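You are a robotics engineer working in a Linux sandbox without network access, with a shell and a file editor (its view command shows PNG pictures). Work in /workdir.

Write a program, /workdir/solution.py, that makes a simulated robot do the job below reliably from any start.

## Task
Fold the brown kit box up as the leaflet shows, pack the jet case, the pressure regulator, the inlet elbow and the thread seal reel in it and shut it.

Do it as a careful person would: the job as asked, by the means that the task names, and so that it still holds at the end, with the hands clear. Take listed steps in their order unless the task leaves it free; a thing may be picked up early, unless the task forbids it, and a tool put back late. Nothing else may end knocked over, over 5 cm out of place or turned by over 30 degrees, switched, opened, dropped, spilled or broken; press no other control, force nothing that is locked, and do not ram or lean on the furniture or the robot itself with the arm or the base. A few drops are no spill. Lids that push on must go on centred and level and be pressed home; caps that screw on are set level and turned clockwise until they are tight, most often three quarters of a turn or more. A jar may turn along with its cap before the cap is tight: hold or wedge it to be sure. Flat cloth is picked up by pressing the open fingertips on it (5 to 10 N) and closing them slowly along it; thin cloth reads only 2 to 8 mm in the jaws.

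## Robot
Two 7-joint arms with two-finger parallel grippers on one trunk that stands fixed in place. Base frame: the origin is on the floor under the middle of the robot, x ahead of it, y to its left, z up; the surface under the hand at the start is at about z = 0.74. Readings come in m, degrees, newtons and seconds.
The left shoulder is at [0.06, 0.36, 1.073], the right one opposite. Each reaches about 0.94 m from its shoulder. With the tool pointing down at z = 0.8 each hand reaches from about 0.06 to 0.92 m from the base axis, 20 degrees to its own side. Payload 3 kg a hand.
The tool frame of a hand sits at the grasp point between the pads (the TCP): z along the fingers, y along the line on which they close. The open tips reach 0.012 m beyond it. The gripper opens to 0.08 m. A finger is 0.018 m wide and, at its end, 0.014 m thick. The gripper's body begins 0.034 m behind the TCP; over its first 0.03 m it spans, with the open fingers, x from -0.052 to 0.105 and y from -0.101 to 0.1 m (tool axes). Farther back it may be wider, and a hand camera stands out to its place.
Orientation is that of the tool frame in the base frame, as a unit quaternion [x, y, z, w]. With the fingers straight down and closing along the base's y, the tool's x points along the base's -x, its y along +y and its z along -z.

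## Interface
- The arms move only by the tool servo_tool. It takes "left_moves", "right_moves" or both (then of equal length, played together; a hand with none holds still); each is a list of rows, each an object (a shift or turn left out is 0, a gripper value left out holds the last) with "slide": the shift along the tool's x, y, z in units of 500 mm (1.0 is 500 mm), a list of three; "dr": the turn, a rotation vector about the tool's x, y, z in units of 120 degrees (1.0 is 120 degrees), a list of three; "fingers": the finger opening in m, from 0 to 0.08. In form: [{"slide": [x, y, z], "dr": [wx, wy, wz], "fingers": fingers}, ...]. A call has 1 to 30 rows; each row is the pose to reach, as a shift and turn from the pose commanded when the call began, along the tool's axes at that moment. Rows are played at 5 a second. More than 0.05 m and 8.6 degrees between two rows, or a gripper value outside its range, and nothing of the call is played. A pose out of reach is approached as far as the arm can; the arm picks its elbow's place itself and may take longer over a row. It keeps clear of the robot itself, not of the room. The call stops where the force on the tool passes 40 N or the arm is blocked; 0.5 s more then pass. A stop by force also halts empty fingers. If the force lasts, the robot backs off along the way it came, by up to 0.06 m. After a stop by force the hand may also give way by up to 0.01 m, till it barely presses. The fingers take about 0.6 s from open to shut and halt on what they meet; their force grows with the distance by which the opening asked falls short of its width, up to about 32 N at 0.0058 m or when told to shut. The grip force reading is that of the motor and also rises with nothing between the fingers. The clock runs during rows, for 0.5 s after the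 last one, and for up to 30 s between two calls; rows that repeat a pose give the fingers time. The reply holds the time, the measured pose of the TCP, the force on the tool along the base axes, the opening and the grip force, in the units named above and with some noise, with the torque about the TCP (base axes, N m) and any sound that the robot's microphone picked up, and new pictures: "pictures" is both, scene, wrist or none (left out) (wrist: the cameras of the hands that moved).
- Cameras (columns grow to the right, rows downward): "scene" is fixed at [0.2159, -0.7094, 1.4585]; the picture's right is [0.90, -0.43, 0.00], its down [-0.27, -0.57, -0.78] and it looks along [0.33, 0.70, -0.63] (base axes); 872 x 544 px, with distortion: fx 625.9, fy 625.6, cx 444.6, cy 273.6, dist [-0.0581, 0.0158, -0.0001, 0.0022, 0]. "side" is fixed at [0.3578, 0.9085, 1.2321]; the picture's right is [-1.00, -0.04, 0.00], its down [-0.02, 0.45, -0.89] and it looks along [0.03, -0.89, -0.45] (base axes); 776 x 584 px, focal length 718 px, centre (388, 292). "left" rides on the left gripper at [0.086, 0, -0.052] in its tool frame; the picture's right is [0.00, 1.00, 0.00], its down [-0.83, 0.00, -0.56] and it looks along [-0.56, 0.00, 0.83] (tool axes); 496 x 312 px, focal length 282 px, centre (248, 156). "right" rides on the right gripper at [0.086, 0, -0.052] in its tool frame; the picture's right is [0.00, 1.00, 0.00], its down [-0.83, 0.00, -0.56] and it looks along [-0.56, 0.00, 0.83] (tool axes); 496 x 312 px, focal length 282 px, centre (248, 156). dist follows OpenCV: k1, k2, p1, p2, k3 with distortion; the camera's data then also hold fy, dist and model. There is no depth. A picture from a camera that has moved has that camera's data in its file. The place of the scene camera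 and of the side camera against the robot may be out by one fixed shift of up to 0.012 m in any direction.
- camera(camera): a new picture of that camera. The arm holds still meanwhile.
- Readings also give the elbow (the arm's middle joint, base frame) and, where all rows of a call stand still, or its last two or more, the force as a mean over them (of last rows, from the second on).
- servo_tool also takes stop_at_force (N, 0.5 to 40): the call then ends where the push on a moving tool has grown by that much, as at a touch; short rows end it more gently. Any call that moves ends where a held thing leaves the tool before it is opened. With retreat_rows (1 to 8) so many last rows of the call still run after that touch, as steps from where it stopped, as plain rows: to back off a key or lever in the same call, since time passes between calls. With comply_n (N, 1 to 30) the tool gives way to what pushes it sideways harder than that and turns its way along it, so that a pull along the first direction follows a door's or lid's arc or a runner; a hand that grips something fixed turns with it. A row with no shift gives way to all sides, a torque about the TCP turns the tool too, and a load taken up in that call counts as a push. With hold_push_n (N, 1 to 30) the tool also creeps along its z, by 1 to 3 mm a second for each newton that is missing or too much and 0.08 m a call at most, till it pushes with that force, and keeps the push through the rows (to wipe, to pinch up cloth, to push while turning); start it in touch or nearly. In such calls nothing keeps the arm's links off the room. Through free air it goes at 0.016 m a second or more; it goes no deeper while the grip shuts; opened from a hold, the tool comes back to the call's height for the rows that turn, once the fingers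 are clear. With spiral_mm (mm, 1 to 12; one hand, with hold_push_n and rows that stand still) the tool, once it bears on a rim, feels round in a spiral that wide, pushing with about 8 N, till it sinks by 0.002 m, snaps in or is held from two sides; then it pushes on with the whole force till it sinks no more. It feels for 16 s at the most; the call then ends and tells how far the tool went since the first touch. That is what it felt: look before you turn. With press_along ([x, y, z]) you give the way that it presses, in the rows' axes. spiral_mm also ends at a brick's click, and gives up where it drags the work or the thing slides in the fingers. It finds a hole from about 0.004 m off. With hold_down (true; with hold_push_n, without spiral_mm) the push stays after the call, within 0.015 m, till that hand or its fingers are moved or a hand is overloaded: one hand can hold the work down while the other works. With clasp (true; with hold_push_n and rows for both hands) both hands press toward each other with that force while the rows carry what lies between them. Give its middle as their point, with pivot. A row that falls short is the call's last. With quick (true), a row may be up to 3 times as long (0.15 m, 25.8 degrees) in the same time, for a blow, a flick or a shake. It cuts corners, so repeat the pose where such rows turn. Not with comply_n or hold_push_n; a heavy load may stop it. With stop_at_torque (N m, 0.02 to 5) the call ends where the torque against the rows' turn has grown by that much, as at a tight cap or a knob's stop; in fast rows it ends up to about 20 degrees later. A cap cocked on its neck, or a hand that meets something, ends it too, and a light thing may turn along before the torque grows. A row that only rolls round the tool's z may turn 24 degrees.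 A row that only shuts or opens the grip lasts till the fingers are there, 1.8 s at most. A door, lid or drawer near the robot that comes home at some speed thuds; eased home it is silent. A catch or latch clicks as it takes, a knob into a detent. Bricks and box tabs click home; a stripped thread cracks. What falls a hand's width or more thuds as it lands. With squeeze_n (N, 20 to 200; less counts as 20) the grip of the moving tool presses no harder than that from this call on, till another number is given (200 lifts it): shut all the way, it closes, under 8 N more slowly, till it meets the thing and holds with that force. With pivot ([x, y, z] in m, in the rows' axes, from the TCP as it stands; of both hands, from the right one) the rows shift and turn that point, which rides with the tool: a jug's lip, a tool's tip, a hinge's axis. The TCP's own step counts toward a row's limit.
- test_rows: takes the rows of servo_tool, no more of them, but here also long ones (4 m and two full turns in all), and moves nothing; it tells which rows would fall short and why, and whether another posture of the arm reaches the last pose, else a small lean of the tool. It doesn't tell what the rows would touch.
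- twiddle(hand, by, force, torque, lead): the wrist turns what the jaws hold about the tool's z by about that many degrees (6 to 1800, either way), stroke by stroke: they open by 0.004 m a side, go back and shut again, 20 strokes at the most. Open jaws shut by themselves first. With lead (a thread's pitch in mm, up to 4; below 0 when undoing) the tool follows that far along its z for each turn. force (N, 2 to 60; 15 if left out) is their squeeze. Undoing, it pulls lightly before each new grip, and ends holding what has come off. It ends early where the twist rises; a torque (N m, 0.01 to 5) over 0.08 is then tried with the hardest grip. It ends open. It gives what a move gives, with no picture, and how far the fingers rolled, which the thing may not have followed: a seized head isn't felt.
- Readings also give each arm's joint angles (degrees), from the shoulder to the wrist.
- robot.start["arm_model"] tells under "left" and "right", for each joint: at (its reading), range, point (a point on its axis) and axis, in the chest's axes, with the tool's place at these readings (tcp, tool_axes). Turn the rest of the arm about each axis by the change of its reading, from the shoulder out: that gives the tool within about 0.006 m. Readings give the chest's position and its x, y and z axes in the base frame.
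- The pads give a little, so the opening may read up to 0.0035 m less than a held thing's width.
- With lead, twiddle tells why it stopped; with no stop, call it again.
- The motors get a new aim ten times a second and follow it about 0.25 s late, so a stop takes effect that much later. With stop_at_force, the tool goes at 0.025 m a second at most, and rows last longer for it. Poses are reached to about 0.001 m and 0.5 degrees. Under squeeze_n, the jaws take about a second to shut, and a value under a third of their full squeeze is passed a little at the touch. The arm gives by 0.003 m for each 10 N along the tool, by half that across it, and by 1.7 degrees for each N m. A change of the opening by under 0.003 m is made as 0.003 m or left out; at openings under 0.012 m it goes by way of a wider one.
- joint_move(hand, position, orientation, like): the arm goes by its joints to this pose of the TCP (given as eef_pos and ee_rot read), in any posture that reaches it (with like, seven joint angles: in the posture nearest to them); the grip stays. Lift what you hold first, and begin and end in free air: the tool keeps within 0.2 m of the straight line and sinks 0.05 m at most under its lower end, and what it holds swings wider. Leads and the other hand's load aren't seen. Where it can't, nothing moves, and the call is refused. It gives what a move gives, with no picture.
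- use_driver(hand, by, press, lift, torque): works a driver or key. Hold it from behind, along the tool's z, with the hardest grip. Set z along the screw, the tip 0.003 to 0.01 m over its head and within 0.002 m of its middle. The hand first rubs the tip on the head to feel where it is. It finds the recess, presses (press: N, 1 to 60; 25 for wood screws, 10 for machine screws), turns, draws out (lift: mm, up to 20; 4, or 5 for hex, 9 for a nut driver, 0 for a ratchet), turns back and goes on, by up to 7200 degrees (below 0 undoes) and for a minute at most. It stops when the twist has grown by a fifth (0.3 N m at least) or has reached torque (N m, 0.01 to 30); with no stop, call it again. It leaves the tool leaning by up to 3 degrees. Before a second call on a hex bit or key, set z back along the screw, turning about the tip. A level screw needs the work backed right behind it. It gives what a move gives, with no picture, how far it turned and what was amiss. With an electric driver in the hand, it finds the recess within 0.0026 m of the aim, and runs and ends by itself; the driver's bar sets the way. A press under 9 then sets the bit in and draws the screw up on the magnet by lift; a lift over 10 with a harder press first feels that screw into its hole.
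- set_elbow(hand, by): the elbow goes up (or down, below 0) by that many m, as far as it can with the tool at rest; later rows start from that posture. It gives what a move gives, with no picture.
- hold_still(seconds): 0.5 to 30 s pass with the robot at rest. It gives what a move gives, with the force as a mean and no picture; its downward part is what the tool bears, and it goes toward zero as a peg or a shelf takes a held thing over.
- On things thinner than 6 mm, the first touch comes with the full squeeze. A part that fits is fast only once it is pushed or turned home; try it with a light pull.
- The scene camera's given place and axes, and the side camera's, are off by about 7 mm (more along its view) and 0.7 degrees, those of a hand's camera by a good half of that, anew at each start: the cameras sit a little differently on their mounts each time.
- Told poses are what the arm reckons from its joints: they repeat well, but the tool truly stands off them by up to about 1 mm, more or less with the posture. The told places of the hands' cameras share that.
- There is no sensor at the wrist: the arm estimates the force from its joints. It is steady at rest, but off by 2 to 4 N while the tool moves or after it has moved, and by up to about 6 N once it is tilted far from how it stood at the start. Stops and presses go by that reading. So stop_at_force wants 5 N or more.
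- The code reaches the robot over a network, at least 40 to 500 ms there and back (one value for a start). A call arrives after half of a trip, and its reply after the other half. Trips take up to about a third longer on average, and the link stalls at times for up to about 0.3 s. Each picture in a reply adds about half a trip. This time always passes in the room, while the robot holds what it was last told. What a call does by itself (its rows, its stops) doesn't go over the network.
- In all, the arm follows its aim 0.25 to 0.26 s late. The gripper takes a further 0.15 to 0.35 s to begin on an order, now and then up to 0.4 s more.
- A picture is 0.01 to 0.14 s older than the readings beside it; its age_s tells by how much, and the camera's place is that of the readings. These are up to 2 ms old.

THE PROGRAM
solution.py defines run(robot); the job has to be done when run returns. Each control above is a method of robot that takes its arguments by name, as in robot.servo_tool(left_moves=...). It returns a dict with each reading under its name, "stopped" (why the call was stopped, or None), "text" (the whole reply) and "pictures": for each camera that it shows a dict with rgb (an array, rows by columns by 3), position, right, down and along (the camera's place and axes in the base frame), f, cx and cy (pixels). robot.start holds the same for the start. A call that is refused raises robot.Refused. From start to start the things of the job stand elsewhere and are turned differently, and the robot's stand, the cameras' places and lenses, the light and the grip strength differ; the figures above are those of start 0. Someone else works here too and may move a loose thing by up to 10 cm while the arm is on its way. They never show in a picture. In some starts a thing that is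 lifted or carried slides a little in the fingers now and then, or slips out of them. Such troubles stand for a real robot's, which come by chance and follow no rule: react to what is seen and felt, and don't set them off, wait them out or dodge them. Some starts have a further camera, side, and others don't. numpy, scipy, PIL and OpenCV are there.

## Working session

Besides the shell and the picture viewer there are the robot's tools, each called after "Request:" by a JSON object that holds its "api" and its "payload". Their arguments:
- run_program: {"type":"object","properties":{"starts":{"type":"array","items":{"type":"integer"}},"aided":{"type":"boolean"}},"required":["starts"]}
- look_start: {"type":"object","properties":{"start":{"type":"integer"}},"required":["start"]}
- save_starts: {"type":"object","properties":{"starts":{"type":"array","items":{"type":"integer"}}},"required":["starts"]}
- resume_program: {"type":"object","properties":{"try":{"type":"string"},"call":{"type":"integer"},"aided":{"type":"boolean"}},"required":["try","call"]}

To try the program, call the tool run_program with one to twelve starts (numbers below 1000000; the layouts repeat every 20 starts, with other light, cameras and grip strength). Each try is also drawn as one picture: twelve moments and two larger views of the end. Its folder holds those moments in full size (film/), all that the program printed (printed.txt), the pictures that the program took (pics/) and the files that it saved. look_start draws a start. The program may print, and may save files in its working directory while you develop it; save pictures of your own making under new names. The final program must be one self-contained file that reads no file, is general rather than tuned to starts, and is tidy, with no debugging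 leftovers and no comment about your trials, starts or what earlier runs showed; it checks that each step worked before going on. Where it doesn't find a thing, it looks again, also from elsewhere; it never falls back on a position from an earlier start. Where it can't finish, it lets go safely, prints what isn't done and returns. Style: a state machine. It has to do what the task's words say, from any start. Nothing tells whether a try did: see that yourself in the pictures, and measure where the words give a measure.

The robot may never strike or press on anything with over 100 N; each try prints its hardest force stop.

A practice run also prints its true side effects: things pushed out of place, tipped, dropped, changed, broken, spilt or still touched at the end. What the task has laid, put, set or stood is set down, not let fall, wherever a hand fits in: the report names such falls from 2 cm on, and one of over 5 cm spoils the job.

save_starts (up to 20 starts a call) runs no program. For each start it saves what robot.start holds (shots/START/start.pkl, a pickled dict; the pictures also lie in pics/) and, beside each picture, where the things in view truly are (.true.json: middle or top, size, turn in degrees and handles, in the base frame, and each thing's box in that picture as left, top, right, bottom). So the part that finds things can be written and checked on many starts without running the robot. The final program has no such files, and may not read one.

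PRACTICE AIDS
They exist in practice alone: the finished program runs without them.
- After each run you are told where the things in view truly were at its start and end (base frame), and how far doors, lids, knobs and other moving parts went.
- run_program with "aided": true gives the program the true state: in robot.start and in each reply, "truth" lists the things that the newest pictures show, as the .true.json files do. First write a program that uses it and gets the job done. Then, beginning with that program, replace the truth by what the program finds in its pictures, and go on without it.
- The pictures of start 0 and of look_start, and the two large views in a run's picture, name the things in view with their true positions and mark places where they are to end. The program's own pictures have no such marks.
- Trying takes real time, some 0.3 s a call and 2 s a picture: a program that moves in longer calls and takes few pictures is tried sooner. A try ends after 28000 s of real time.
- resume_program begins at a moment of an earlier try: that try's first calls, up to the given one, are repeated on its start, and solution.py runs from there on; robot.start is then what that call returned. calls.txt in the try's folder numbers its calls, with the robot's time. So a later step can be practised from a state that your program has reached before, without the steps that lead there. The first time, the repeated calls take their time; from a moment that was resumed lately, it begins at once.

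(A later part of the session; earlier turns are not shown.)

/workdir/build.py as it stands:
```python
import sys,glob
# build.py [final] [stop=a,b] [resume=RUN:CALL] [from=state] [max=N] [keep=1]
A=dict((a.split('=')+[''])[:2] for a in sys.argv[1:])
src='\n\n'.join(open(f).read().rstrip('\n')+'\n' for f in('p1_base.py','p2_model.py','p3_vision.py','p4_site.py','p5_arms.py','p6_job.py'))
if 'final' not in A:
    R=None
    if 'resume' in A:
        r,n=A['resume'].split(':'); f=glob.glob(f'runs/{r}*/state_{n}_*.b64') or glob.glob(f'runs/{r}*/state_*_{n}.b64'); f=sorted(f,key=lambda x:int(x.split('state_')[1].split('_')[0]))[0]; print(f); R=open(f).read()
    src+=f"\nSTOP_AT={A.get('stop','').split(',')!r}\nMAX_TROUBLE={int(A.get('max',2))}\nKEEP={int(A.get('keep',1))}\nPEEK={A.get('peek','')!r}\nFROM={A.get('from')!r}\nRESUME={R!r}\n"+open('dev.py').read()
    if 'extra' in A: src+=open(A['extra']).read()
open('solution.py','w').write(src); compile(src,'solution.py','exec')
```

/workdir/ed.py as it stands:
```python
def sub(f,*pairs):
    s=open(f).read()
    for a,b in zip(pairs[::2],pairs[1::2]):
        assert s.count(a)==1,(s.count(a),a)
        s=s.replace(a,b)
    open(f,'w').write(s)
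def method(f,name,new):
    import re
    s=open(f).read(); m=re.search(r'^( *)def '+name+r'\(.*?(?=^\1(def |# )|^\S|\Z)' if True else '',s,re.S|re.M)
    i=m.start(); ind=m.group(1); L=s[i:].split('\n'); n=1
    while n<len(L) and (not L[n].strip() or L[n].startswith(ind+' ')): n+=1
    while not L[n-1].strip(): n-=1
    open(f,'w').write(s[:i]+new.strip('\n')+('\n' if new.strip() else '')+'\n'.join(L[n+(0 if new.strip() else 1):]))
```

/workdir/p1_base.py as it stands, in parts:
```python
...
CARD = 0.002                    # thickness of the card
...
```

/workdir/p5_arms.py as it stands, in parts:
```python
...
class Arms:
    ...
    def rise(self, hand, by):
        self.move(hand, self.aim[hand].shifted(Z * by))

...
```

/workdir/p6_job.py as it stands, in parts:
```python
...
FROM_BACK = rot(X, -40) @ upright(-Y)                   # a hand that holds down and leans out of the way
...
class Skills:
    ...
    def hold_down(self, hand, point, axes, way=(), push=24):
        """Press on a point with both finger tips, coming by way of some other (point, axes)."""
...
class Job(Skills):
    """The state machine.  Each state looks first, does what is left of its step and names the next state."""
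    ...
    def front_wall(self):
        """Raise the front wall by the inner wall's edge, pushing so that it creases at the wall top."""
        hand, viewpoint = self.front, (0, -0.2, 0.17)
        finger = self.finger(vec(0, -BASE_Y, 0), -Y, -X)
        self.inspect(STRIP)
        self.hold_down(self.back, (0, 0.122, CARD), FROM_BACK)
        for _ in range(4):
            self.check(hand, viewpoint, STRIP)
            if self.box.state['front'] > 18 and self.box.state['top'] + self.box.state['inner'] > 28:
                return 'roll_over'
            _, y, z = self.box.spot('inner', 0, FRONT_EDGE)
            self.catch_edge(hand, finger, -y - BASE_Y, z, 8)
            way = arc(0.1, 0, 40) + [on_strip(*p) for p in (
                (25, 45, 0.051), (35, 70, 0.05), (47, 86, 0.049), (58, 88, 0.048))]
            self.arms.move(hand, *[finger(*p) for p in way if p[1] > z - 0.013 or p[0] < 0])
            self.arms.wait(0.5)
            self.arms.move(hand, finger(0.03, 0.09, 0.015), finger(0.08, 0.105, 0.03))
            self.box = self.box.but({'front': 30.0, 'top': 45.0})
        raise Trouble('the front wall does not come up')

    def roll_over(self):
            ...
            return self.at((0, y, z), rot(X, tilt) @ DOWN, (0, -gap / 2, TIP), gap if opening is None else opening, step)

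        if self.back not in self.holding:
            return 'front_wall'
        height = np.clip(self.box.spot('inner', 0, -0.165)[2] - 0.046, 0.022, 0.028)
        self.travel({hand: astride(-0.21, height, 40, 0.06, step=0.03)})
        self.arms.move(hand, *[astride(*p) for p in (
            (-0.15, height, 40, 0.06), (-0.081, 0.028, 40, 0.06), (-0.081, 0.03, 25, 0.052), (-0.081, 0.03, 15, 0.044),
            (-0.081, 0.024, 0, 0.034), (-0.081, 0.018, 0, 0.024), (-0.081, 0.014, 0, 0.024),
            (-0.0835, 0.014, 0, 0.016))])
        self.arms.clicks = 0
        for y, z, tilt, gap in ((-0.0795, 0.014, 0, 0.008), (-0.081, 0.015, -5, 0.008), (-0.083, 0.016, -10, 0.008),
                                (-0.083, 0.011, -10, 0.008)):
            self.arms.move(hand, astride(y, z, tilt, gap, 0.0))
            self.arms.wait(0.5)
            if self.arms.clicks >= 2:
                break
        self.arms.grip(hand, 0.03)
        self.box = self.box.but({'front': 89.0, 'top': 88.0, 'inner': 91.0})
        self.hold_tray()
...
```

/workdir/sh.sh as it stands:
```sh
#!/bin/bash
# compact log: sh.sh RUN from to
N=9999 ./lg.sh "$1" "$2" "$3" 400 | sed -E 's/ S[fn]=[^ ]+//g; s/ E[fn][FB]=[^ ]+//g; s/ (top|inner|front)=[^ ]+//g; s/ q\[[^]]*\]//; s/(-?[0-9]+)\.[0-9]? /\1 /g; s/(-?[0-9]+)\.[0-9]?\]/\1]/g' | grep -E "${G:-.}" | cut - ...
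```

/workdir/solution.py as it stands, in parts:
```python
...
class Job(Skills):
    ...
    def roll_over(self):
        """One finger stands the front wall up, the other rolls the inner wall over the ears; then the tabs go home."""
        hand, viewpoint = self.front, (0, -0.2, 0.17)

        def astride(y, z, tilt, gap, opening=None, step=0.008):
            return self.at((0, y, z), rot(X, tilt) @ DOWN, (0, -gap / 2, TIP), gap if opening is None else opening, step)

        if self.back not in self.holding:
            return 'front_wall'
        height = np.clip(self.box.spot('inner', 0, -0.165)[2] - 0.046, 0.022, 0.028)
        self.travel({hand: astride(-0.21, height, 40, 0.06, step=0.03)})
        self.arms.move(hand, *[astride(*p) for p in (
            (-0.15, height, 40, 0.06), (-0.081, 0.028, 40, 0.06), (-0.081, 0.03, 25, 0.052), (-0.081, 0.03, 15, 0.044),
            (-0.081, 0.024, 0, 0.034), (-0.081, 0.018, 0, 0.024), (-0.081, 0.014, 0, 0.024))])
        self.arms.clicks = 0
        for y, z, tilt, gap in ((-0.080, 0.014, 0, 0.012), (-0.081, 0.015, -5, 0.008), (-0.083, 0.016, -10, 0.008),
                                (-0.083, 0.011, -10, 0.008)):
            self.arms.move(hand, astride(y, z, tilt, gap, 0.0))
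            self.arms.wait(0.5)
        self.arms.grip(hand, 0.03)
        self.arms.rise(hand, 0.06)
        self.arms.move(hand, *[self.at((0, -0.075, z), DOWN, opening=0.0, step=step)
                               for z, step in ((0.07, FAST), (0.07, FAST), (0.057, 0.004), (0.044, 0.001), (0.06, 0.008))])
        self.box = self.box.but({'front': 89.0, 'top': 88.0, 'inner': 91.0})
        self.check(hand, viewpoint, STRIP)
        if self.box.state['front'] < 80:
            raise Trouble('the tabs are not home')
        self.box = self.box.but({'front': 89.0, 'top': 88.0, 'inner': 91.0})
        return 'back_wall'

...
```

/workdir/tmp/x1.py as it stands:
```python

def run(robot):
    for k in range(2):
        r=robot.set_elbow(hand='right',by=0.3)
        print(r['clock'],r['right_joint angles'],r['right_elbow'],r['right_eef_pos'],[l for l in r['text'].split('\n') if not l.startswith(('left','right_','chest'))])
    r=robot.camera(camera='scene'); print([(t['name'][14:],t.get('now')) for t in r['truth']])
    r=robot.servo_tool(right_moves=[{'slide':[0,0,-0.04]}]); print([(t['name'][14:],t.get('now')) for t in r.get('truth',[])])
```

```bash
cd /workdir && cat p3_vision.py p4_site.py
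```

```text
# ---------------------------------------------------------------- pictures

CAMERA_PLACE = vec(0.086, 0, -0.052)                            # a hand camera in its tool frame
CAMERA_AXES = np.array([(0, 1, 0), (-0.83, 0, -0.56), (-0.56, 0, 0.83)]).T
MOUNT_ERROR = [0.003, 0.003, 0.006, 0.006, 0.006, 0.006]       # m and rad, in the camera's axes


class View:
    """One picture of a hand camera.  mounts holds the measured error of each camera's mount."""

    def __init__(self, picture, hand, mounts, opening):
        self.hand, self.mounts = hand, mounts
        self.told_place = np.array(picture['position'], float)
        self.told_axes = np.column_stack([picture[k] for k in ('right', 'down', 'along')])
        self.focal = vec(picture['f'], picture.get('fy', picture['f']))
        self.middle = vec(picture['cx'], picture['cy']) - 0.5
        self.dist = picture.get('dist')
        self.rgb = cv2.GaussianBlur(np.asarray(picture['rgb'], np.float32), (0, 0), 0.6)
        self.shape = self.rgb.shape[:2]
        red, green, blue = np.moveaxis(self.rgb + 1, 2, 0)
        self.warmth = np.log(red / green)
        self.yellow = np.log(green / blue)
        self.table = (self.warmth < -0.33) & (self.yellow > -0.03)
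        self.card = (self.warmth > 0.04) & (self.warmth < 0.62) & (self.yellow > 0.1) & (self.yellow < 0.8)
        self.contrast = red - 0.8 * green
        self.clear = self.past_fingers(opening)

    def past_fingers(self, opening):
        """Mask of the pixels that the hand's own fingers leave free."""
        mask = np.ones(self.shape, np.uint8)
        for s in (1, -1):
            corners = np.array([(x, s * (opening / 2 + y), z) for z, wide, thick in ((0.016, 0.012, 0.018), (-0.025, 0.017, 0.035))
                                for x in (-wide, wide) for y in (-0.005, thick)])
            local = (corners - CAMERA_PLACE) @ CAMERA_AXES
            cv2.fillConvexPoly(mask, cv2.convexHull(np.int32(local[:, :2] / local[:, 2:] * self.focal + self.middle)), 0)
        return mask.astype(bool)

    def camera(self, mount=None):
        mount = self.mounts[self.hand] if mount is None else mount
        return self.told_place + self.told_axes @ mount[:3], self.told_axes @ cv2.Rodrigues(mount[3:])[0]

    def project(self, points, mount=None):
        """Pixels of base-frame points, and how far in front of the camera they are."""
        place, axes = self.camera(mount)
        local = (points - place) @ axes
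        flat = local[..., :2] / np.maximum(local[..., 2:], 0.005)
        if self.dist is not None:
            k1, k2, p1, p2, k3 = self.dist
            x, y = np.moveaxis(flat, -1, 0)
            r2 = np.minimum(x * x + y * y, 2.0)
            k = 1 + r2 * (k1 + r2 * (k2 + r2 * k3))
            flat = np.stack([x * k + 2 * p1 * x * y + p2 * (r2 + 2 * x * x),
                             y * k + 2 * p2 * x * y + p1 * (r2 + 2 * y * y)], -1)
        return flat * self.focal + self.middle, local[..., 2]

    def silhouette(self, box):
        """Mask of the pixels that the box would cover."""
        place, axes = self.camera()
        mask = np.zeros(self.shape, np.uint8)
        for slab in box.slabs().values():
            faces = [clip_behind(face, place + 0.02 * axes[:, 2], axes[:, 2]) for face in slab]
            corners = np.vstack(faces)
            if len(corners) >= 3:
                hull = cv2.convexHull(np.int32(self.project(corners)[0] * 16))
                cv2.fillConvexPoly(mask, hull, 1, shift=4)
        return mask


def clip_behind(polygon, point, normal):
    """The part of a polygon that lies in front of a plane."""
    ahead = (polygon - point) @ normal
    if ahead.min() >= 0:
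        return polygon
    kept = []
    for a, b, da, db in zip(polygon, np.roll(polygon, -1, axis=0), ahead, np.roll(ahead, -1)):
        if da >= 0:
            kept.append(a)
        if da * db < 0:
            kept.append(a + (b - a) * da / (da - db))
    return np.array(kept).reshape(-1, 3)


def sample(image, pixels, outside=0.0):
    pixels = np.float32(pixels)
    return cv2.remap(np.float32(image), pixels[..., 0], pixels[..., 1], cv2.INTER_LINEAR, borderValue=outside)


def match_outline(view, box, reach, unknown=()):
    """Pair points of the model's outline with card-to-table edges up to reach metres away.

    Returns, for each panel: flat points, edge pixels, edge normals, metres per pixel."""
    mask = view.silhouette(box)
    matches = {}
    for name, (axes, shift) in box.frames().items():
        rim = RIMS[name]
        flat = np.stack([np.concatenate([rim, np.full(rim.shape[:2] + (1,), z)], -1) for z in (0, CARD)], 1)
        pixels, depth = view.project(flat @ axes.T + shift)
        along = pixels[:, 0, 1] - pixels[:, 0, 0]
        normal = along[:, ::-1] * (1, -1) / (np.linalg.norm(along, axis=1, keepdims=True) + 1e-9)
        rows = np.tile(np.arange(len(rim)), 2)
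        normal = np.vstack([normal, -normal])
        face = np.argmax(np.einsum('nfk,nk->nf', pixels[rows, :, 0], normal), axis=1)
        flat, pixels, depth = flat[rows, face, 0], pixels[rows, face, 0], depth[rows, face, 0]
        probe = sample(mask, pixels[:, None] + normal[:, None] * vec(-3.5, -1.5, 2, 4)[:, None], 0.5)
        keep = (probe[:, :2].min(1) > 0.6) & (probe[:, 2:].max(1) < 0.4) & (depth > 0.04)
        if not keep.any() or hangs_on(name, unknown):
            continue
        flat, pixels, normal, scale = flat[keep], pixels[keep], normal[keep], depth[keep] / view.focal[0]
        span = int(reach / scale.min()) + 6
        steps = np.arange(-span, span + 1)
        line = pixels[:, None] + normal[:, None] * steps[:, None]
        contrast, card, table = (sample(image, line) for image in (view.contrast, view.card, view.table))
        before, after = contrast[:, 4:-5], contrast[:, 5:-4]
        edge = ((before > 0) & (after <= 0) & (np.maximum(card[:, :-9], card[:, 2:-7]) > 0.5)
                & (np.minimum(table[:, 7:-2], table[:, 9:]) > 0.5))
        offset = steps[4:-5] + before / np.maximum(before - after, 1e-6)
        distance = np.where(edge, np.abs(offset), np.inf)
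        best = np.argmin(distance, axis=1)
        rows = np.arange(len(best))
        found = distance[rows, best] <= reach / scale + 1
        if found.any():
            seen = pixels + normal * offset[rows, best][:, None]
            matches[name] = (flat[found], seen[found], normal[found], scale[found])
    return matches


def fit_box(views, box, slack, reaches=(0.012, 0.006, 0.003, 0.002), calibrate=(), unknown=()):
    """Adjust the entries of box.state named in slack (name: expected error) to the pictures.

    The mounts of the hands in calibrate are adjusted along with them; panels that hang on an unknown
    crease are left out.  Returns the box and the number of edge points that agree."""
    names = list(slack)
    mounts = views[0].mounts
    spread = np.concatenate([list(slack.values())] + [MOUNT_ERROR for _ in calibrate])
    prior = np.concatenate([[box.state[n] for n in names]] + [np.zeros(6) for _ in calibrate])
    values = np.concatenate([prior[:len(names)]] + [mounts[hand] for hand in calibrate])

    def unpack(v):
        own = dict(zip(calibrate, v[len(names):].reshape(-1, 6)))
        return box.but(dict(zip(names, v))), own

    def misfit(v):
        model, own = unpack(v)
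        frames = model.frames()
        parts = [np.zeros(0)]
        for view, found in zip(views, matches):
            if found:
                points = np.vstack([m[0] @ frames[n][0].T + frames[n][1] for n, m in found.items()])
                seen, normal, scale = (np.concatenate([m[k] for m in found.values()]) for k in (1, 2, 3))
                gap = np.sum((view.project(points, own.get(view.hand))[0] - seen) * normal, axis=1)
                parts.append(gap * scale / np.hypot(0.0005, 0.6 * scale))
        return np.concatenate(parts)

    for reach in reaches:
        matches = [match_outline(view, unpack(values)[0], reach, unknown) for view in views]
        for _ in range(3):
            gaps = misfit(values)
            slopes = np.column_stack([(misfit(values + step) - gaps) / 0.01 for step in np.diag(spread * 0.01)])
            weights = 0.2 / (1 + (gaps / max(1.5, reach / 0.002)) ** 2) ** 2
            normal = slopes.T @ (slopes * weights[:, None]) + np.eye(len(values))
            pull = slopes.T @ (weights * gaps) + (values - prior) / spread
            values = values - spread * np.linalg.solve(normal, pull)
        mounts.update(unpack(values)[1])
    return unpack(values)[0], int(np.sum(np.abs(misfit(values)) < 2))


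def angles(name, low, high):
    return [{name: float(angle)} for angle in range(low, high + 1, 3)]


def likeliest(views, box, candidates):
    """The change of crease angles that explains the pictures best; of equally good ones, the smallest."""
    shapes = [box.but(changes) for changes in candidates]
    costs = vec(*[sum(abs(angle - box.state[name]) for name, angle in changes.items()) / 2 for changes in candidates])
    for view in views:
        for k, shape in enumerate(shapes):
            covered = view.silhouette(shape) > 0
            costs[k] += np.count_nonzero(np.where(covered, view.table, view.card) & view.clear)
    return shapes[np.argmin(costs)]


def share_of_table(views, box):
    """The share of the model's silhouette in which the pictures show bare table."""
    masks = [(cv2.erode(view.silhouette(box), np.ones((5, 5))) > 0) & view.clear for view in views]
    return sum(view.table[mask].sum() for view, mask in zip(views, masks)) / max(1, sum(m.sum() for m in masks))


# ---------------------------------------------------------------- the table, the leaflet and the parts

class Grid:
    """A level raster: rows along the base's x, columns along its y."""

    def __init__(self, low, high, cell):
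        self.low, self.cell = vec(*low), cell
        self.points = np.stack(np.meshgrid(*[np.arange(a, b, cell) for a, b in zip(low, high)], indexing='ij'), -1)
        self.shape = self.points.shape[:2]

    def pixels(self, view, height):
        points = np.concatenate([self.points, np.full(self.shape + (1,), TABLE + height)], -1)
        return view.project(points)[0]

    def index(self, points):
        """(column, row) of points, as OpenCV counts."""
        return ((np.asarray(points)[..., :2] - self.low) / self.cell)[..., ::-1]

    def paint(self, polygons):
        mask = np.zeros(self.shape, np.uint8)
        for polygon in polygons:
            cv2.fillPoly(mask, [np.int32(self.index(polygon) * 16)], 1, shift=4)
        return mask

    def distance_to(self, mask):
        return cv2.distanceTransform(np.uint8(mask == 0), cv2.DIST_L2, 5) * self.cell

    def read(self, image, points):
        index = self.index(points)
        return sample(image, index if index.ndim == 3 else index.reshape(1, -1, 2)).reshape(index.shape[:-1])


ROOM = Grid((0.0, -0.95), (1.05, 0.95), 0.004)


def footprint(box):
    return [face for slab in box.slabs().values() for face in slab]


def rectangle(x0, x1, y0, y1):
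    return np.array([(x0, y0, 0), (x1, y0, 0), (x1, y1, 0), (x0, y1, 0)], float)


def best_match(score, grid, outlines, band):
    """Slide each outline (polygons about the origin) over score; returns (merit, index, place)."""
    reach = max(np.abs(polygon[:, :2]).max() for outline in outlines for polygon in outline) + band
    half = int(reach / grid.cell) + 1
    stencil = Grid((-half * grid.cell,) * 2, ((half + 0.5) * grid.cell,) * 2, grid.cell)
    padded = cv2.copyMakeBorder(np.float32(score), half, half, half, half, cv2.BORDER_CONSTANT, value=0)
    best = (-np.inf, 0, None)
    for index, outline in enumerate(outlines):
        inside = stencil.paint(outline)
        around = (stencil.distance_to(inside) < band) & (inside == 0)
        template = np.float32(inside / inside.sum() - around / around.sum()) / 2
        _, merit, _, (column, row) = cv2.minMaxLoc(cv2.matchTemplate(padded, template, cv2.TM_CCORR))
        if merit > best[0]:
            best = (merit, index, grid.points[row, column])
    return best


def search_box(views, shapes):
    """Look for the box anywhere on the table; shapes are its possible flips and turns."""
    score, seen = np.zeros(ROOM.shape), np.full(ROOM.shape, 1e-6)
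    for view in views:
        pixels = ROOM.pixels(view, 0.3 * shapes[0].height())
        score += sample(view.clear * np.where(view.card, 1.0, np.where(view.table, -1.0, -0.4)), pixels)
        seen += sample(view.clear, pixels)
    shapes = [shape.but({'x': 0, 'y': 0}) for shape in shapes]
    merit, index, (x, y) = best_match(score / seen, ROOM, [footprint(shape) for shape in shapes], 0.03)
    if merit < 0.45:
        raise Trouble('the box is not to be seen')
    return shapes[index].but({'x': x, 'y': y})


class Site:
    """Where the table top and the leaflet's stand are."""

    def __init__(self, views, box):
        green = np.uint8(np.any([sample(view.table & view.clear, ROOM.pixels(view, 0)) > 0.5 for view in views], 0))
        green = cv2.morphologyEx(green, cv2.MORPH_OPEN, np.ones((3, 3)))
        _, labels, stats, _ = cv2.connectedComponentsWithStats(green)
        large = np.isin(labels, 1 + np.flatnonzero(stats[1:, cv2.CC_STAT_AREA] > 0.25 * stats[1:, cv2.CC_STAT_AREA].max()))
        top = cv2.fillConvexPoly(np.zeros(ROOM.shape, np.uint8), cv2.convexHull(cv2.findNonZero(np.uint8(large))), 1)
        self.to_edge = ROOM.distance_to(top == 0)
        seen = np.any([sample(view.clear, ROOM.pixels(view, 0)) > 0.5 for view in views], 0)
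        taken = (self.to_edge > 0.012) & seen & (green == 0) & (ROOM.distance_to(ROOM.paint(footprint(box))) > 0.008)
        core = cv2.morphologyEx(np.uint8(taken), cv2.MORPH_OPEN, np.ones((19, 19)))
        self.to_stand = ROOM.distance_to(taken & (ROOM.distance_to(core) < 0.04))

    def work_place(self, flip):
        """The pose in which both hands can work all round the box."""
        shape = Box(0, -0.05 * flip, 0, flip)
        rim = np.vstack([np.linspace((x, -0.2, 0), (x, 0.33, 0), 40) for x in (-0.15, 0.15)])
        best = None
        for x in np.arange(0.38, 0.66, 0.004):
            points = shape.but({'x': x}).world(rim)
            cost = (abs(x - 0.54) + 30 * max(0, 0.065 - ROOM.read(self.to_stand, points).min())
                    + 6 * max(0, 0.015 - ROOM.read(self.to_edge - ROOM.distance_to(self.to_edge > 0), points).min()))
            if best is None or cost < best[0]:
                best = (cost, x)
        return shape.but({'x': best[1]})


def disc(radius):
    return np.array([(radius * cos(a), radius * sin(a), 0) for a in range(0, 360, 20)])


class Kind(NamedTuple):
    outline: list           # polygons, seen from above
    area: float
    seen_at: float          # height at which that outline shows
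    period: float           # degrees after which it looks the same
    width: float            # between the fingers
    grips: list             # (point, direction in which the fingers close), in the outline's frame
    slot: tuple             # its place in the box
    across: bool            # there the fingers close along the box's x, else along its y


PARTS = {
    'jet case': Kind([rectangle(-0.03, 0.03, -0.018, 0.018)], 0.0023, 0.011, 180, 0.036,
                     [((0, 0), 90)], (-0.043, -0.026), False),
    'pressure regulator': Kind([rectangle(-0.02, 0.02, -0.02, 0.02), rectangle(-0.033, 0.033, -0.007, 0.007)],
                               0.002, 0.016, 180, 0.040, [((0, 0), 90)], (0.041, -0.026), False),
    'inlet elbow': Kind([rectangle(-0.022, 0.022, -0.022, -0.003), rectangle(-0.022, -0.003, -0.022, 0.022)],
                        0.0013, 0.012, 360, 0.042, [((0, -0.008), 0), ((-0.008, 0), 90)], (-0.040, 0.032), True),
    'thread seal reel': Kind([disc(0.025)], 0.0022, 0.010, 1, 0.050,
                             [((0, 0), angle) for angle in range(0, 180, 15)], (0.040, 0.032), True)}


def foreign(view, box):
    """Mask of the pixels that show neither the table nor the box's card."""
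    own = cv2.dilate(view.silhouette(box), np.ones((7, 7))) > 0
    card = view.card & own
    if card.sum() > 200:
        warmth, yellow = np.median(view.warmth[card]), np.median(view.yellow[card])
        card = own & (np.abs(view.warmth - warmth) < 0.09) & (np.abs(view.yellow - yellow) < 0.22)
    dim = view.rgb.max(2) < 0.3 * np.median(view.rgb.max(2))
    return (view.warmth > -0.25) & ~card & ~(dim & own) & view.clear


def name_by_colour(warmth, yellow):
    if np.mean((warmth > 0.5) & (yellow < 0.2 * warmth)) > 0.1:
        return 'pressure regulator'
    if np.mean((yellow > 0.55) & (yellow > 2 * warmth)) > 0.3:
        return 'thread seal reel'
    if np.mean((warmth > 0.33) & (yellow < 1.3 * warmth)) > 0.12:
        return 'jet case'
    if np.mean(yellow > 0.15) > 0.4:
        return 'inlet elbow'
    return None


def match_part(kind, points):
    """How well a kind's outline covers a blob's points, and its place and turn then."""
    patch = Grid((-0.06, -0.06), (0.06, 0.06), 0.001)
    outside = patch.distance_to(patch.paint(kind.outline))
    centre = patch.points[outside == 0].mean(0)
    best = (np.inf, None, None)
    for turn in np.arange(0.0, kind.period, 2):
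        axes = rot(Z, turn)[:2, :2]
        place = points.mean(0) - axes @ centre
        stray = np.sqrt(np.mean(patch.read(outside, np.clip((points - place) @ axes, -0.058, 0.058)) ** 2))
        if stray < best[0]:
            best = (stray, place, turn)
    return best


def find_parts(view, box, site, grid):
    """name: (misfit, place, turn) of each part that a picture shows within grid."""
    height = 0.011
    pixels = grid.pixels(view, height)
    clear = sample(view.clear, pixels) > 0.99
    on_table = (ROOM.read(site.to_edge, grid.points) > 0.008) & (ROOM.read(site.to_stand, grid.points) > 0.008)
    odd = np.uint8((sample(foreign(view, box), pixels) > 0.5) & on_table)
    odd = cv2.morphologyEx(odd, cv2.MORPH_OPEN, np.ones((2 * round(0.0028 / grid.cell) + 1,) * 2))
    warmth, yellow = sample(view.warmth, pixels), sample(view.yellow, pixels)
    camera = view.camera()[0]
    found = {}
    for contour in cv2.findContours(odd, cv2.RETR_EXTERNAL, cv2.CHAIN_APPROX_NONE)[0]:
        blob = cv2.fillPoly(np.zeros_like(odd), [contour], 1)
        whole = clear[cv2.dilate(blob, np.ones((3, 3))) > 0].all()
        blob = blob > 0
        name = name_by_colour(warmth[blob], yellow[blob])
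        if name and whole and 0.5 < blob.sum() * grid.cell ** 2 / PARTS[name].area < 2.0:
            misfit, place, turn = match_part(PARTS[name], grid.points[blob])
            place = place + (camera[:2] - place) * (PARTS[name].seen_at - height) / (camera[2] - TABLE - height)
            if misfit < found.get(name, (0.006,))[0]:
                found[name] = (misfit, place, turn)
    return found
```

```bash
cd /workdir && cat dev.py x1.py lg.sh && ls runs | tail -15
```

```text
# ================= development harness
import pickle, base64, zlib, traceback, time
np.set_printoptions(precision=1, suppress=True, linewidth=200)
_LOG = open('log.txt', 'w')
class _Stop(BaseException): pass
class _Proxy:
    def __init__(s, robot, n): s._r = robot; s.n = n; s.start = robot.start; s.Refused = robot.Refused; s.T = {}; s.seen = {}; s.clock = robot.start['clock']; s.last = robot.start
    def __getattr__(s, name):
        f = getattr(s._r, name)
        def call(**k):
            try: r = f(**k)
            except s.Refused as e:
                s.n += 1; log('REFUSED', name, e); raise
            s.n += 1; s.clock = r.get('clock', s.clock); s.last = r
            if name == 'camera': s.T.update({t['name'].replace('brown kit box ', ''): dict(t, n=s.n) for t in r.get('truth', [])})
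            extra = [l for l in r['text'].split('\n') if l and not l.startswith(('left_', 'right_', 'left joints', 'right joints', 'chest', 'clock', 'stops'))]
            if name in ('servo_tool', 'joint_move', 'set_elbow'):
                for h in HANDS:
                    if h + '_moves' in k or k.get('hand') == h:
                        p = vec(*r[h + '_eef_pos']); b = _J.box
                        F = vec(*r[h + '_force'])
                        _LOG.write(f"      #{s.n} t{s.clock:.0f} {name[2] if name[2]=='t' else name[0]} {h[0]} {(b.local(p) if b else p)*1000} F{F@b.axes() if b else F} w{r[h+'_gripper_width']*1000:.1f} q{[round(a) for a in r[h+'_joint angles']]}".replace(', ', ' ') + s.changes(r) + '\n')
            if extra and name != 'camera': log('  txt', str(extra)[:260])
            if name == 'camera' and k['camera'] != 'scene' and (PEEK == '1' or _ST[-1] in PEEK.split(',')): s.camera(camera='scene')
            return r
        return call
    def changes(s, r):
        out = ''
        for t in r.get('truth', []):
            n = t['name'].replace('brown kit box ', ''); v = t.get('now')
            if v is not None and abs(v - s.seen.get(n, 0)) > 2: s.seen[n] = v; out += ' ' + ''.join(w[0] for w in n.split()).upper() + f'={v:.0f}'
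            if n == 'brown kit box':
                v = vec(*t['centre'], t['yaw'] / 1000 * 1.5)
                if np.abs(v - s.seen.get(n, 0)).max() > 0.0025: s.seen[n] = v; out += f" B{t['centre']}{t['yaw']}"
        return out
def log(*a):
    _LOG.write(f'#{_P.n} t{_P.clock:.0f} ' + ' '.join(map(str, a)) + '\n'); _LOG.flush()
def _tname(k, flip):
    if isinstance(k, str): return {'front': 'front wall', 'top': 'wall top', 'inner': 'inner wall', 'back': 'back wall', 'lid': 'lid', 'flap': 'lid flap'}.get(k)
    side = 'right' if k[1] * flip > 0 else 'left'
    return side + {'side': ' side', 'wing': ' lid wing'}.get(k[0], (' front ear' if k[-1] < 0 else ' back ear'))
def _short(k): return k if isinstance(k, str) else k[0][0].upper() + ''.join('nf'[v > 0] if i == 0 else 'FB'[v > 0] for i, v in enumerate(k[1:]))
def report(tag, box, since):
    T = {n: t for n, t in _P.T.items() if t['n'] >= since}; B = T.get('brown kit box'); s = box.state
    out = f"{tag} ({s['x']:.3f},{s['y']:.3f},{s['yaw']:.1f})"
    if B: out += f" err({(s['x']-B['centre'][0])*1000:.1f},{(s['y']-B['centre'][1])*1000:.1f},{wrap(s['yaw']-B['yaw'],180):.1f}) tilt{B['tilt']}"
    for k in PANELS:
        t = T.get(_tname(k, box.flip), {}).get('now')
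        if abs(s[k]) > 1.5 or (t is not None and abs(t) > 1.5): out += f" {_short(k)}={s[k]:.0f}" + ('' if t is None else f'/{t:.0f}')
    log(out)
_fit = fit_box
def fit_box(views, box, slack, *a, **k):
    r = _fit(views, box, slack, *a, **k)
    if 'unknown' in k: return r
    report(f'  fit n{r[1]} sh{share_of_table(views, r[0]):.3f}', r[0], _P.n - len(views) * (2 if PEEK == '1' or _ST[-1] in PEEK.split(',') else 1) + 1)
    pickle.dump(dict(views=[v.pic for v in views], before=(box.state, box.flip), after=r[0].state, slack=slack, mounts=_J.mounts, T=_P.T), open(f'fit_{_P.n}.pkl', 'wb')) if KEEP else 0
    return r
_vinit = View.__init__
def _vi(s, picture, hand, mounts, opening): _vinit(s, picture, hand, mounts, opening); s.pic = (picture, hand, opening)
View.__init__ = _vi
_note = Skills.note_parts
def _np(self, views, grid):
    f = _note(self, views, grid)
    log('  parts', *[f"{n.split()[-1]}({p[0]:.3f},{p[1]:.3f},{a:.0f})" + (f"err{(p-_P.T[n]['centre'][:2])*1000}{wrap(a-_P.T[n]['yaw'],PARTS[n].period):.0f}" if n in _P.T else '') for n, (m, p, a) in f.items()])
    return f
Skills.note_parts = _np
def _wrap_state(name):
    f = getattr(Job, name)
    def g(self):
        d = {k: v for k, v in self.__dict__.items() if k not in ('arms', 'box', 'site')}
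        S = dict(d=d, box=self.box and (self.box.state, self.box.flip), site=self.site and self.site.__dict__, aim={h: tuple(p) for h, p in self.arms.aim.items()}, n=_P.n, state=name)
        open(f'state_{_P.n}_{name}.b64', 'wb').write(base64.b64encode(zlib.compress(pickle.dumps(S))))
        log('STATE', name); _ST.append(name)
        if name in STOP_AT: raise _Stop()
        try: return f(self)
        except Trouble as e:
            log('TROUBLE', name, str(e)[:200], [f'{fr.name}' for fr in traceback.extract_tb(e.__traceback__)][1:5]); _P.troubles = getattr(_P, '_t', None)
            _TR.append(name)
            if len(_TR) > MAX_TROUBLE: raise _Stop()
            raise
    setattr(Job, name, g)
_TR = []; _ST = ['']
for _n in STEPS: _wrap_state(_n)
_Proxy._t = None
def run(robot):
    global _P, _J
    S = RESUME and pickle.loads(zlib.decompress(base64.b64decode(RESUME)))
    _P = _Proxy(robot, S['n'] if S else 0); _J = job = Job(_P); state = 'survey'
    if S:
        job.__dict__.update(S['d']); state = FROM or S['state']
        if S['box']: job.box = Box(0, 0, 0, S['box'][1]).but(S['box'][0])
        if S['site']: job.site = Site.__new__(Site); job.site.__dict__.update(S['site'])
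        job.arms.aim = {h: Pose(*p) for h, p in S['aim'].items()}
    try: job.run(state)
    except _Stop: print('stopped by harness', _TR)
    except Exception: log(traceback.format_exc()); print(traceback.format_exc()[-600:])
    log('END')
_bw=Job.back_wall
def _b(self):
    self.hold_down(self.back, (0, 0.265, CARD), FROM_BACK); _P.camera(camera='scene')
    self.fold_ear(1,1); self.fold_ear(-1,1)
    return _bw(self)
Job.back_wall=_b
#!/bin/bash
# lg.sh RUN_startN [from-regex] [to-regex] : log with moves;  lg.sh -s RUN : summary of all starts
if [ "$1" = -s ]; then for d in runs/$2_*; do echo "== $d: $(grep -E 'STATE' $d/log.txt | tail -1 | cut -c1-40) $(tail -1 $d/log.txt | cut -c1-30) catches:$(grep -c CATCH $d/log.txt)"; grep -E 'TROUBLE|REFUSED|Error|txt' $d/log.txt | grep -v 'heard: click' | cut -c1-${3:-210}; done
else sed -n "/${2:-STATE}/,/${3:-END}/p" runs/$1/log.txt | cut -c1-${4:-190} | sed 's/^      //; s/  */ /g; s/\[ /[/g' | head -${N:-60}; fi
045_start9
046_start7
047_start19
047_start3
047_start7
048_start3
049_start3
050_start3
051_start3
052_start3
053_start3
054_start3
055_start3
056_start3
057_start3
```

```bash
cd /workdir && N=40 ./sh.sh 057_start3 "STATE" "END" 260; echo; N=30 ./sh.sh 056_start3 "STATE roll" "STATE back" 220; echo;  N=22 ./sh.sh 055_start3 "STATE roll" "STATE back" 220; echo; N=25 ./sh.sh 054_start3 "STATE roll" "STATE back" 220; cat runs/057_start3/calls.txt | tail -3 | cut -c1-400
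```

```text
#215 t355 STATE roll_over
#216 t360 s r [0 -194 51] F[-1 -0 -1] w59 B[0.436, -0.047, 0.741]1 IW=3 WT=46 RBE=79 LBE=79 FW=32 LFE=81 RFE=80
#217 t366 s r [0 -71 28] F[-1 2 0] w18 IW=71 FW=89 WT=92 LFE=90 RFE=90 LS=90 RS=90
#217 t366 txt ['stopped in row 26 (left hand): the force on the tool passed its limit at 40 N (the readings are from after the stop); the commanded pose is now the measured one']
#217 t366 TROUBLE roll_over stopped in row 26 (left hand): the force on the tool passed its limit at 40 N (the readings are from after the stop); the commanded pose is now the measured one ['roll_over', 'move', 'play']
#217 t366 END

#215 t355 STATE roll_over
#216 t360 s r [0 -194 51] F[-1 -0 -1] w59 B[0.436, -0.047, 0.741]1 IW=3 WT=46 RBE=79 LBE=79 FW=32 RFE=80 LFE=81
#217 t366 s r [0 -70 30] F[-2 12 7] w18 IW=64 FW=89 WT=97 RFE=90 LFE=90 RS=90 LS=90
#218 t367 s r [0 -71 30] F[-3 6 6] w15 IW=82 WT=84
#220 t369 s r [0 -72 31] F[-0 5 8] w13 IW=96 WT=74
#222 t372 s r [0 -75 31] F[-0 1 8] w9 IW=102 WT=78
#224 t374 s r [0 -75 31] F[-4 -1 24] w9.6
#226 t377 s r [0 -74 32] F[-2 2 1] w29.6
#227 t381 s r [0 -76 97 ] F[0 -0 0 ] w79.5
#228 t384 s r [-0 -76 68] F[-1 0 15] w79 WT=84 IW=95
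#228 t384 txt ['heard: click, click']
#229 t385 s r [-0 -76 68] F[-3 0 21] w79.5
#230 t388 s r [-0 -200 182] F[-0 1 -0] w0.0
#231 t388 fit n165 sh0.000 (0.437,-0.048,0.9) err(0.1,-0.8,-0.1) tilt0
#232 t390 s l [1 266 44] F[0 0 3] w79 B[0.437, -0.044, 0.741]1.0
#233 t393 s l [1 266 17] F[-1 0 20] w79.8
#234 t394 s l [1 266 17] F[-2 0 23] w79.8
#236 t398 s r [49 91 45] F[-0 0 0] w69.6
#237 t400 s r [49 92 45] F[-0 0 1] w49.6
#238 t401 s r [48 93 47] F[0 3 1] w1 RBE=71
#239 t406 s r [75 32 47] F[-2 9 0] w1 RBE=157
#241 t412 s r [45 71 46] F[-2 4 1] w1 RBE=97
#242 t414 s r [46 69 45] F[-2 1 0] w29 RBE=92
#243 t416 s r [-49 92 45] F[-0 1 1] w69.8
#244 t417 s r [-49 91 45] F[-0 1 1] w49.8
#245 t419 s r [-49 94 46] F[-2 6 1] w1 LBE=71
#246 t423 s r [-75 30 46] F[-1 5 1] w1 LBE=156
#248 t430 s r [-45 70 46] F[-0 6 1] w1 LBE=97
#249 t432 s r [-46 70 46] F[-0 1 0] w29 LBE=91
#249 t432 STATE back_wall

#215 t355 STATE roll_over
#216 t360 s r [0 -194 51] F[-1 -0 -1] w59 B[0.436, -0.047, 0.741]1 IW=3 WT=46 RBE=79 LBE=79 FW=32 LFE=81 RFE=80
#217 t366 s r [-0 -67 27] F[-0 3 2] w24 IW=57 FW=90 WT=99 LFE=90 RFE=90 LS=90 RS=90
#218 t367 s r [0 -71 27] F[0 0 1] w7 B[0.437, -0.042, 0.742]1 IW=102 WT=78
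#218 t367 txt ['stopped in row 1 (left hand): the force on the tool passed its limit at 40 N (the readings are from after the stop); the commanded pose is now the measured one']
#218 t367 TROUBLE roll_over stopped in row 1 (left hand): the force on the tool passed its limit at 40 N (the readings are from after the stop); the commanded pose is now the measured one ['roll_over', 'move', 'play']
#218 t367 END

#215 t355 STATE roll_over
#216 t360 s r [0 -194 50] F[-1 -0 -1] w59 B[0.436, -0.047, 0.741]1 IW=3 WT=46 RBE=79 LBE=79 FW=32 LFE=81 RFE=80
#217 t366 s r [-0 -67 28] F[-0 1 0] w22 IW=58 FW=90 WT=99 LFE=91 RFE=91 LS=91 RS=90
#217 t366 txt ['stopped in row 25 (right hand): the held thing left the tool; the commanded pose is now the measured one']
#218 t368 s l [0 122 17] F[-0 3 28] w79.7
#219 t368 s r [0 -68 27] F[-2 5 3] w22.6
#220 t370 s r [0 -74 29 ] F[-3 -2 7] w10 IW=104 WT=71
#222 t372 s r [0 -76 28] F[-2 2 2] w8 WT=76
#224 t374 s r [0 -75 30] F[-1 3 1] w9 IW=98 WT=82
#225 t375 txt ['heard: click, click']
#226 t377 s r [0 -75 29] F[-1 1 -1] w29.8
#227 t381 s r [0 -77 96 ] F[0 -0 0 ] w80.0
#228 t384 s r [0 -77 68] F[-1 -1 16] w80.0
#229 t385 s r [1 -76 68] F[-3 -0 24] w80 IW=96
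#230 t388 s r [-0 -201 182] F[0 2 -0] w0.0
#231 t388 fit n165 sh0.000 (0.437,-0.048,0.9) err(-0.3,-1.5,-0.1) tilt0
#232 t390 s l [0 266 44] F[0 0 3 ] w79.7
#233 t393 s l [0 265 17] F[-2 0 23] w79.7
#234 t394 s l [0 265 17] F[-3 0 26] w79.7
#237 t398 s r [53 82 40] F[-0 0 0] w40.0
#238 t400 s r [54 84 41] F[-0 4 -0] w2.1
#239 t402 s r [72 42 42] F[-1 9 0] w1 RBE=148 BW=-3
#241 t408 s r [53 72 41] F[-1 3 2] w2 RBE=96
#242 t409 s r [53 71 40] F[-1 1 0] w30 RBE=86
#242 t409 held 3
215 355.0 s camera
216 359.7 s servo_tool
217 365.8 s servo_tool
```

View /workdir/start0/pics/000_scene.png

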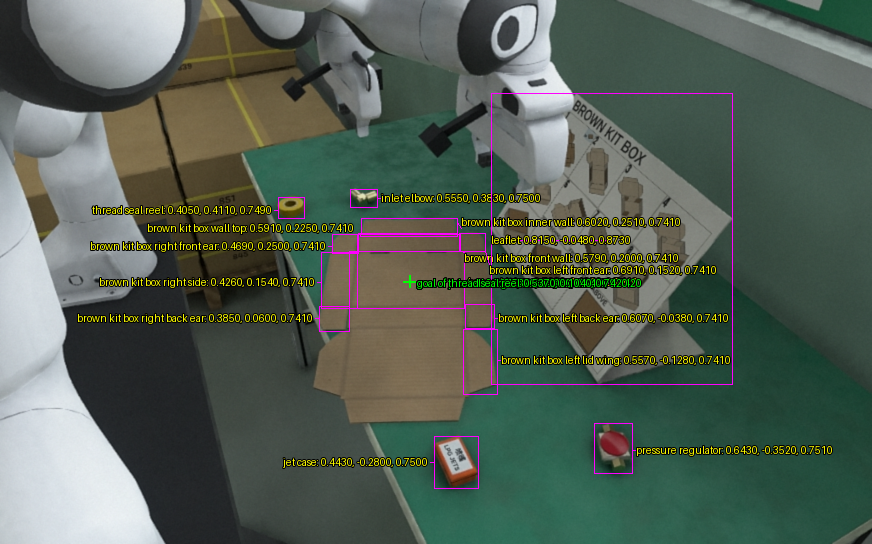

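```bash
cd /workdir && python3 - <<'E'
from ed import *
sub('p6_job.py',"self.hold_down(self.back, (0, 0.122, CARD), FROM_BACK)","self.hold_down(self.back, (0, 0.122, CARD), FROM_BACK, push=16)",
"""(-0.081, 0.014, 0, 0.024),
            (-0.0835, 0.014, 0, 0.016))])""","""(-0.0825, 0.014, 0, 0.024))])""",
"((-0.0795, 0.014, 0, 0.008), (-0.081, 0.015, -5, 0.008)","((-0.080, 0.014, 0, 0.012), (-0.081, 0.015, -5, 0.008)")
open('x1.py','a').write('''
_ro=Job.roll_over
def _r(self):
    self.arms.rise(self.back,0.0035)
    return _ro(self)
Job.roll_over=_r
''')
E
python3 build.py resume=047_start3:215 peek=back_wall,wings,flap,pack,shut,verify max=0 extra=x1.py
```

```text
runs/047_start3/state_215_roll_over.b64
```

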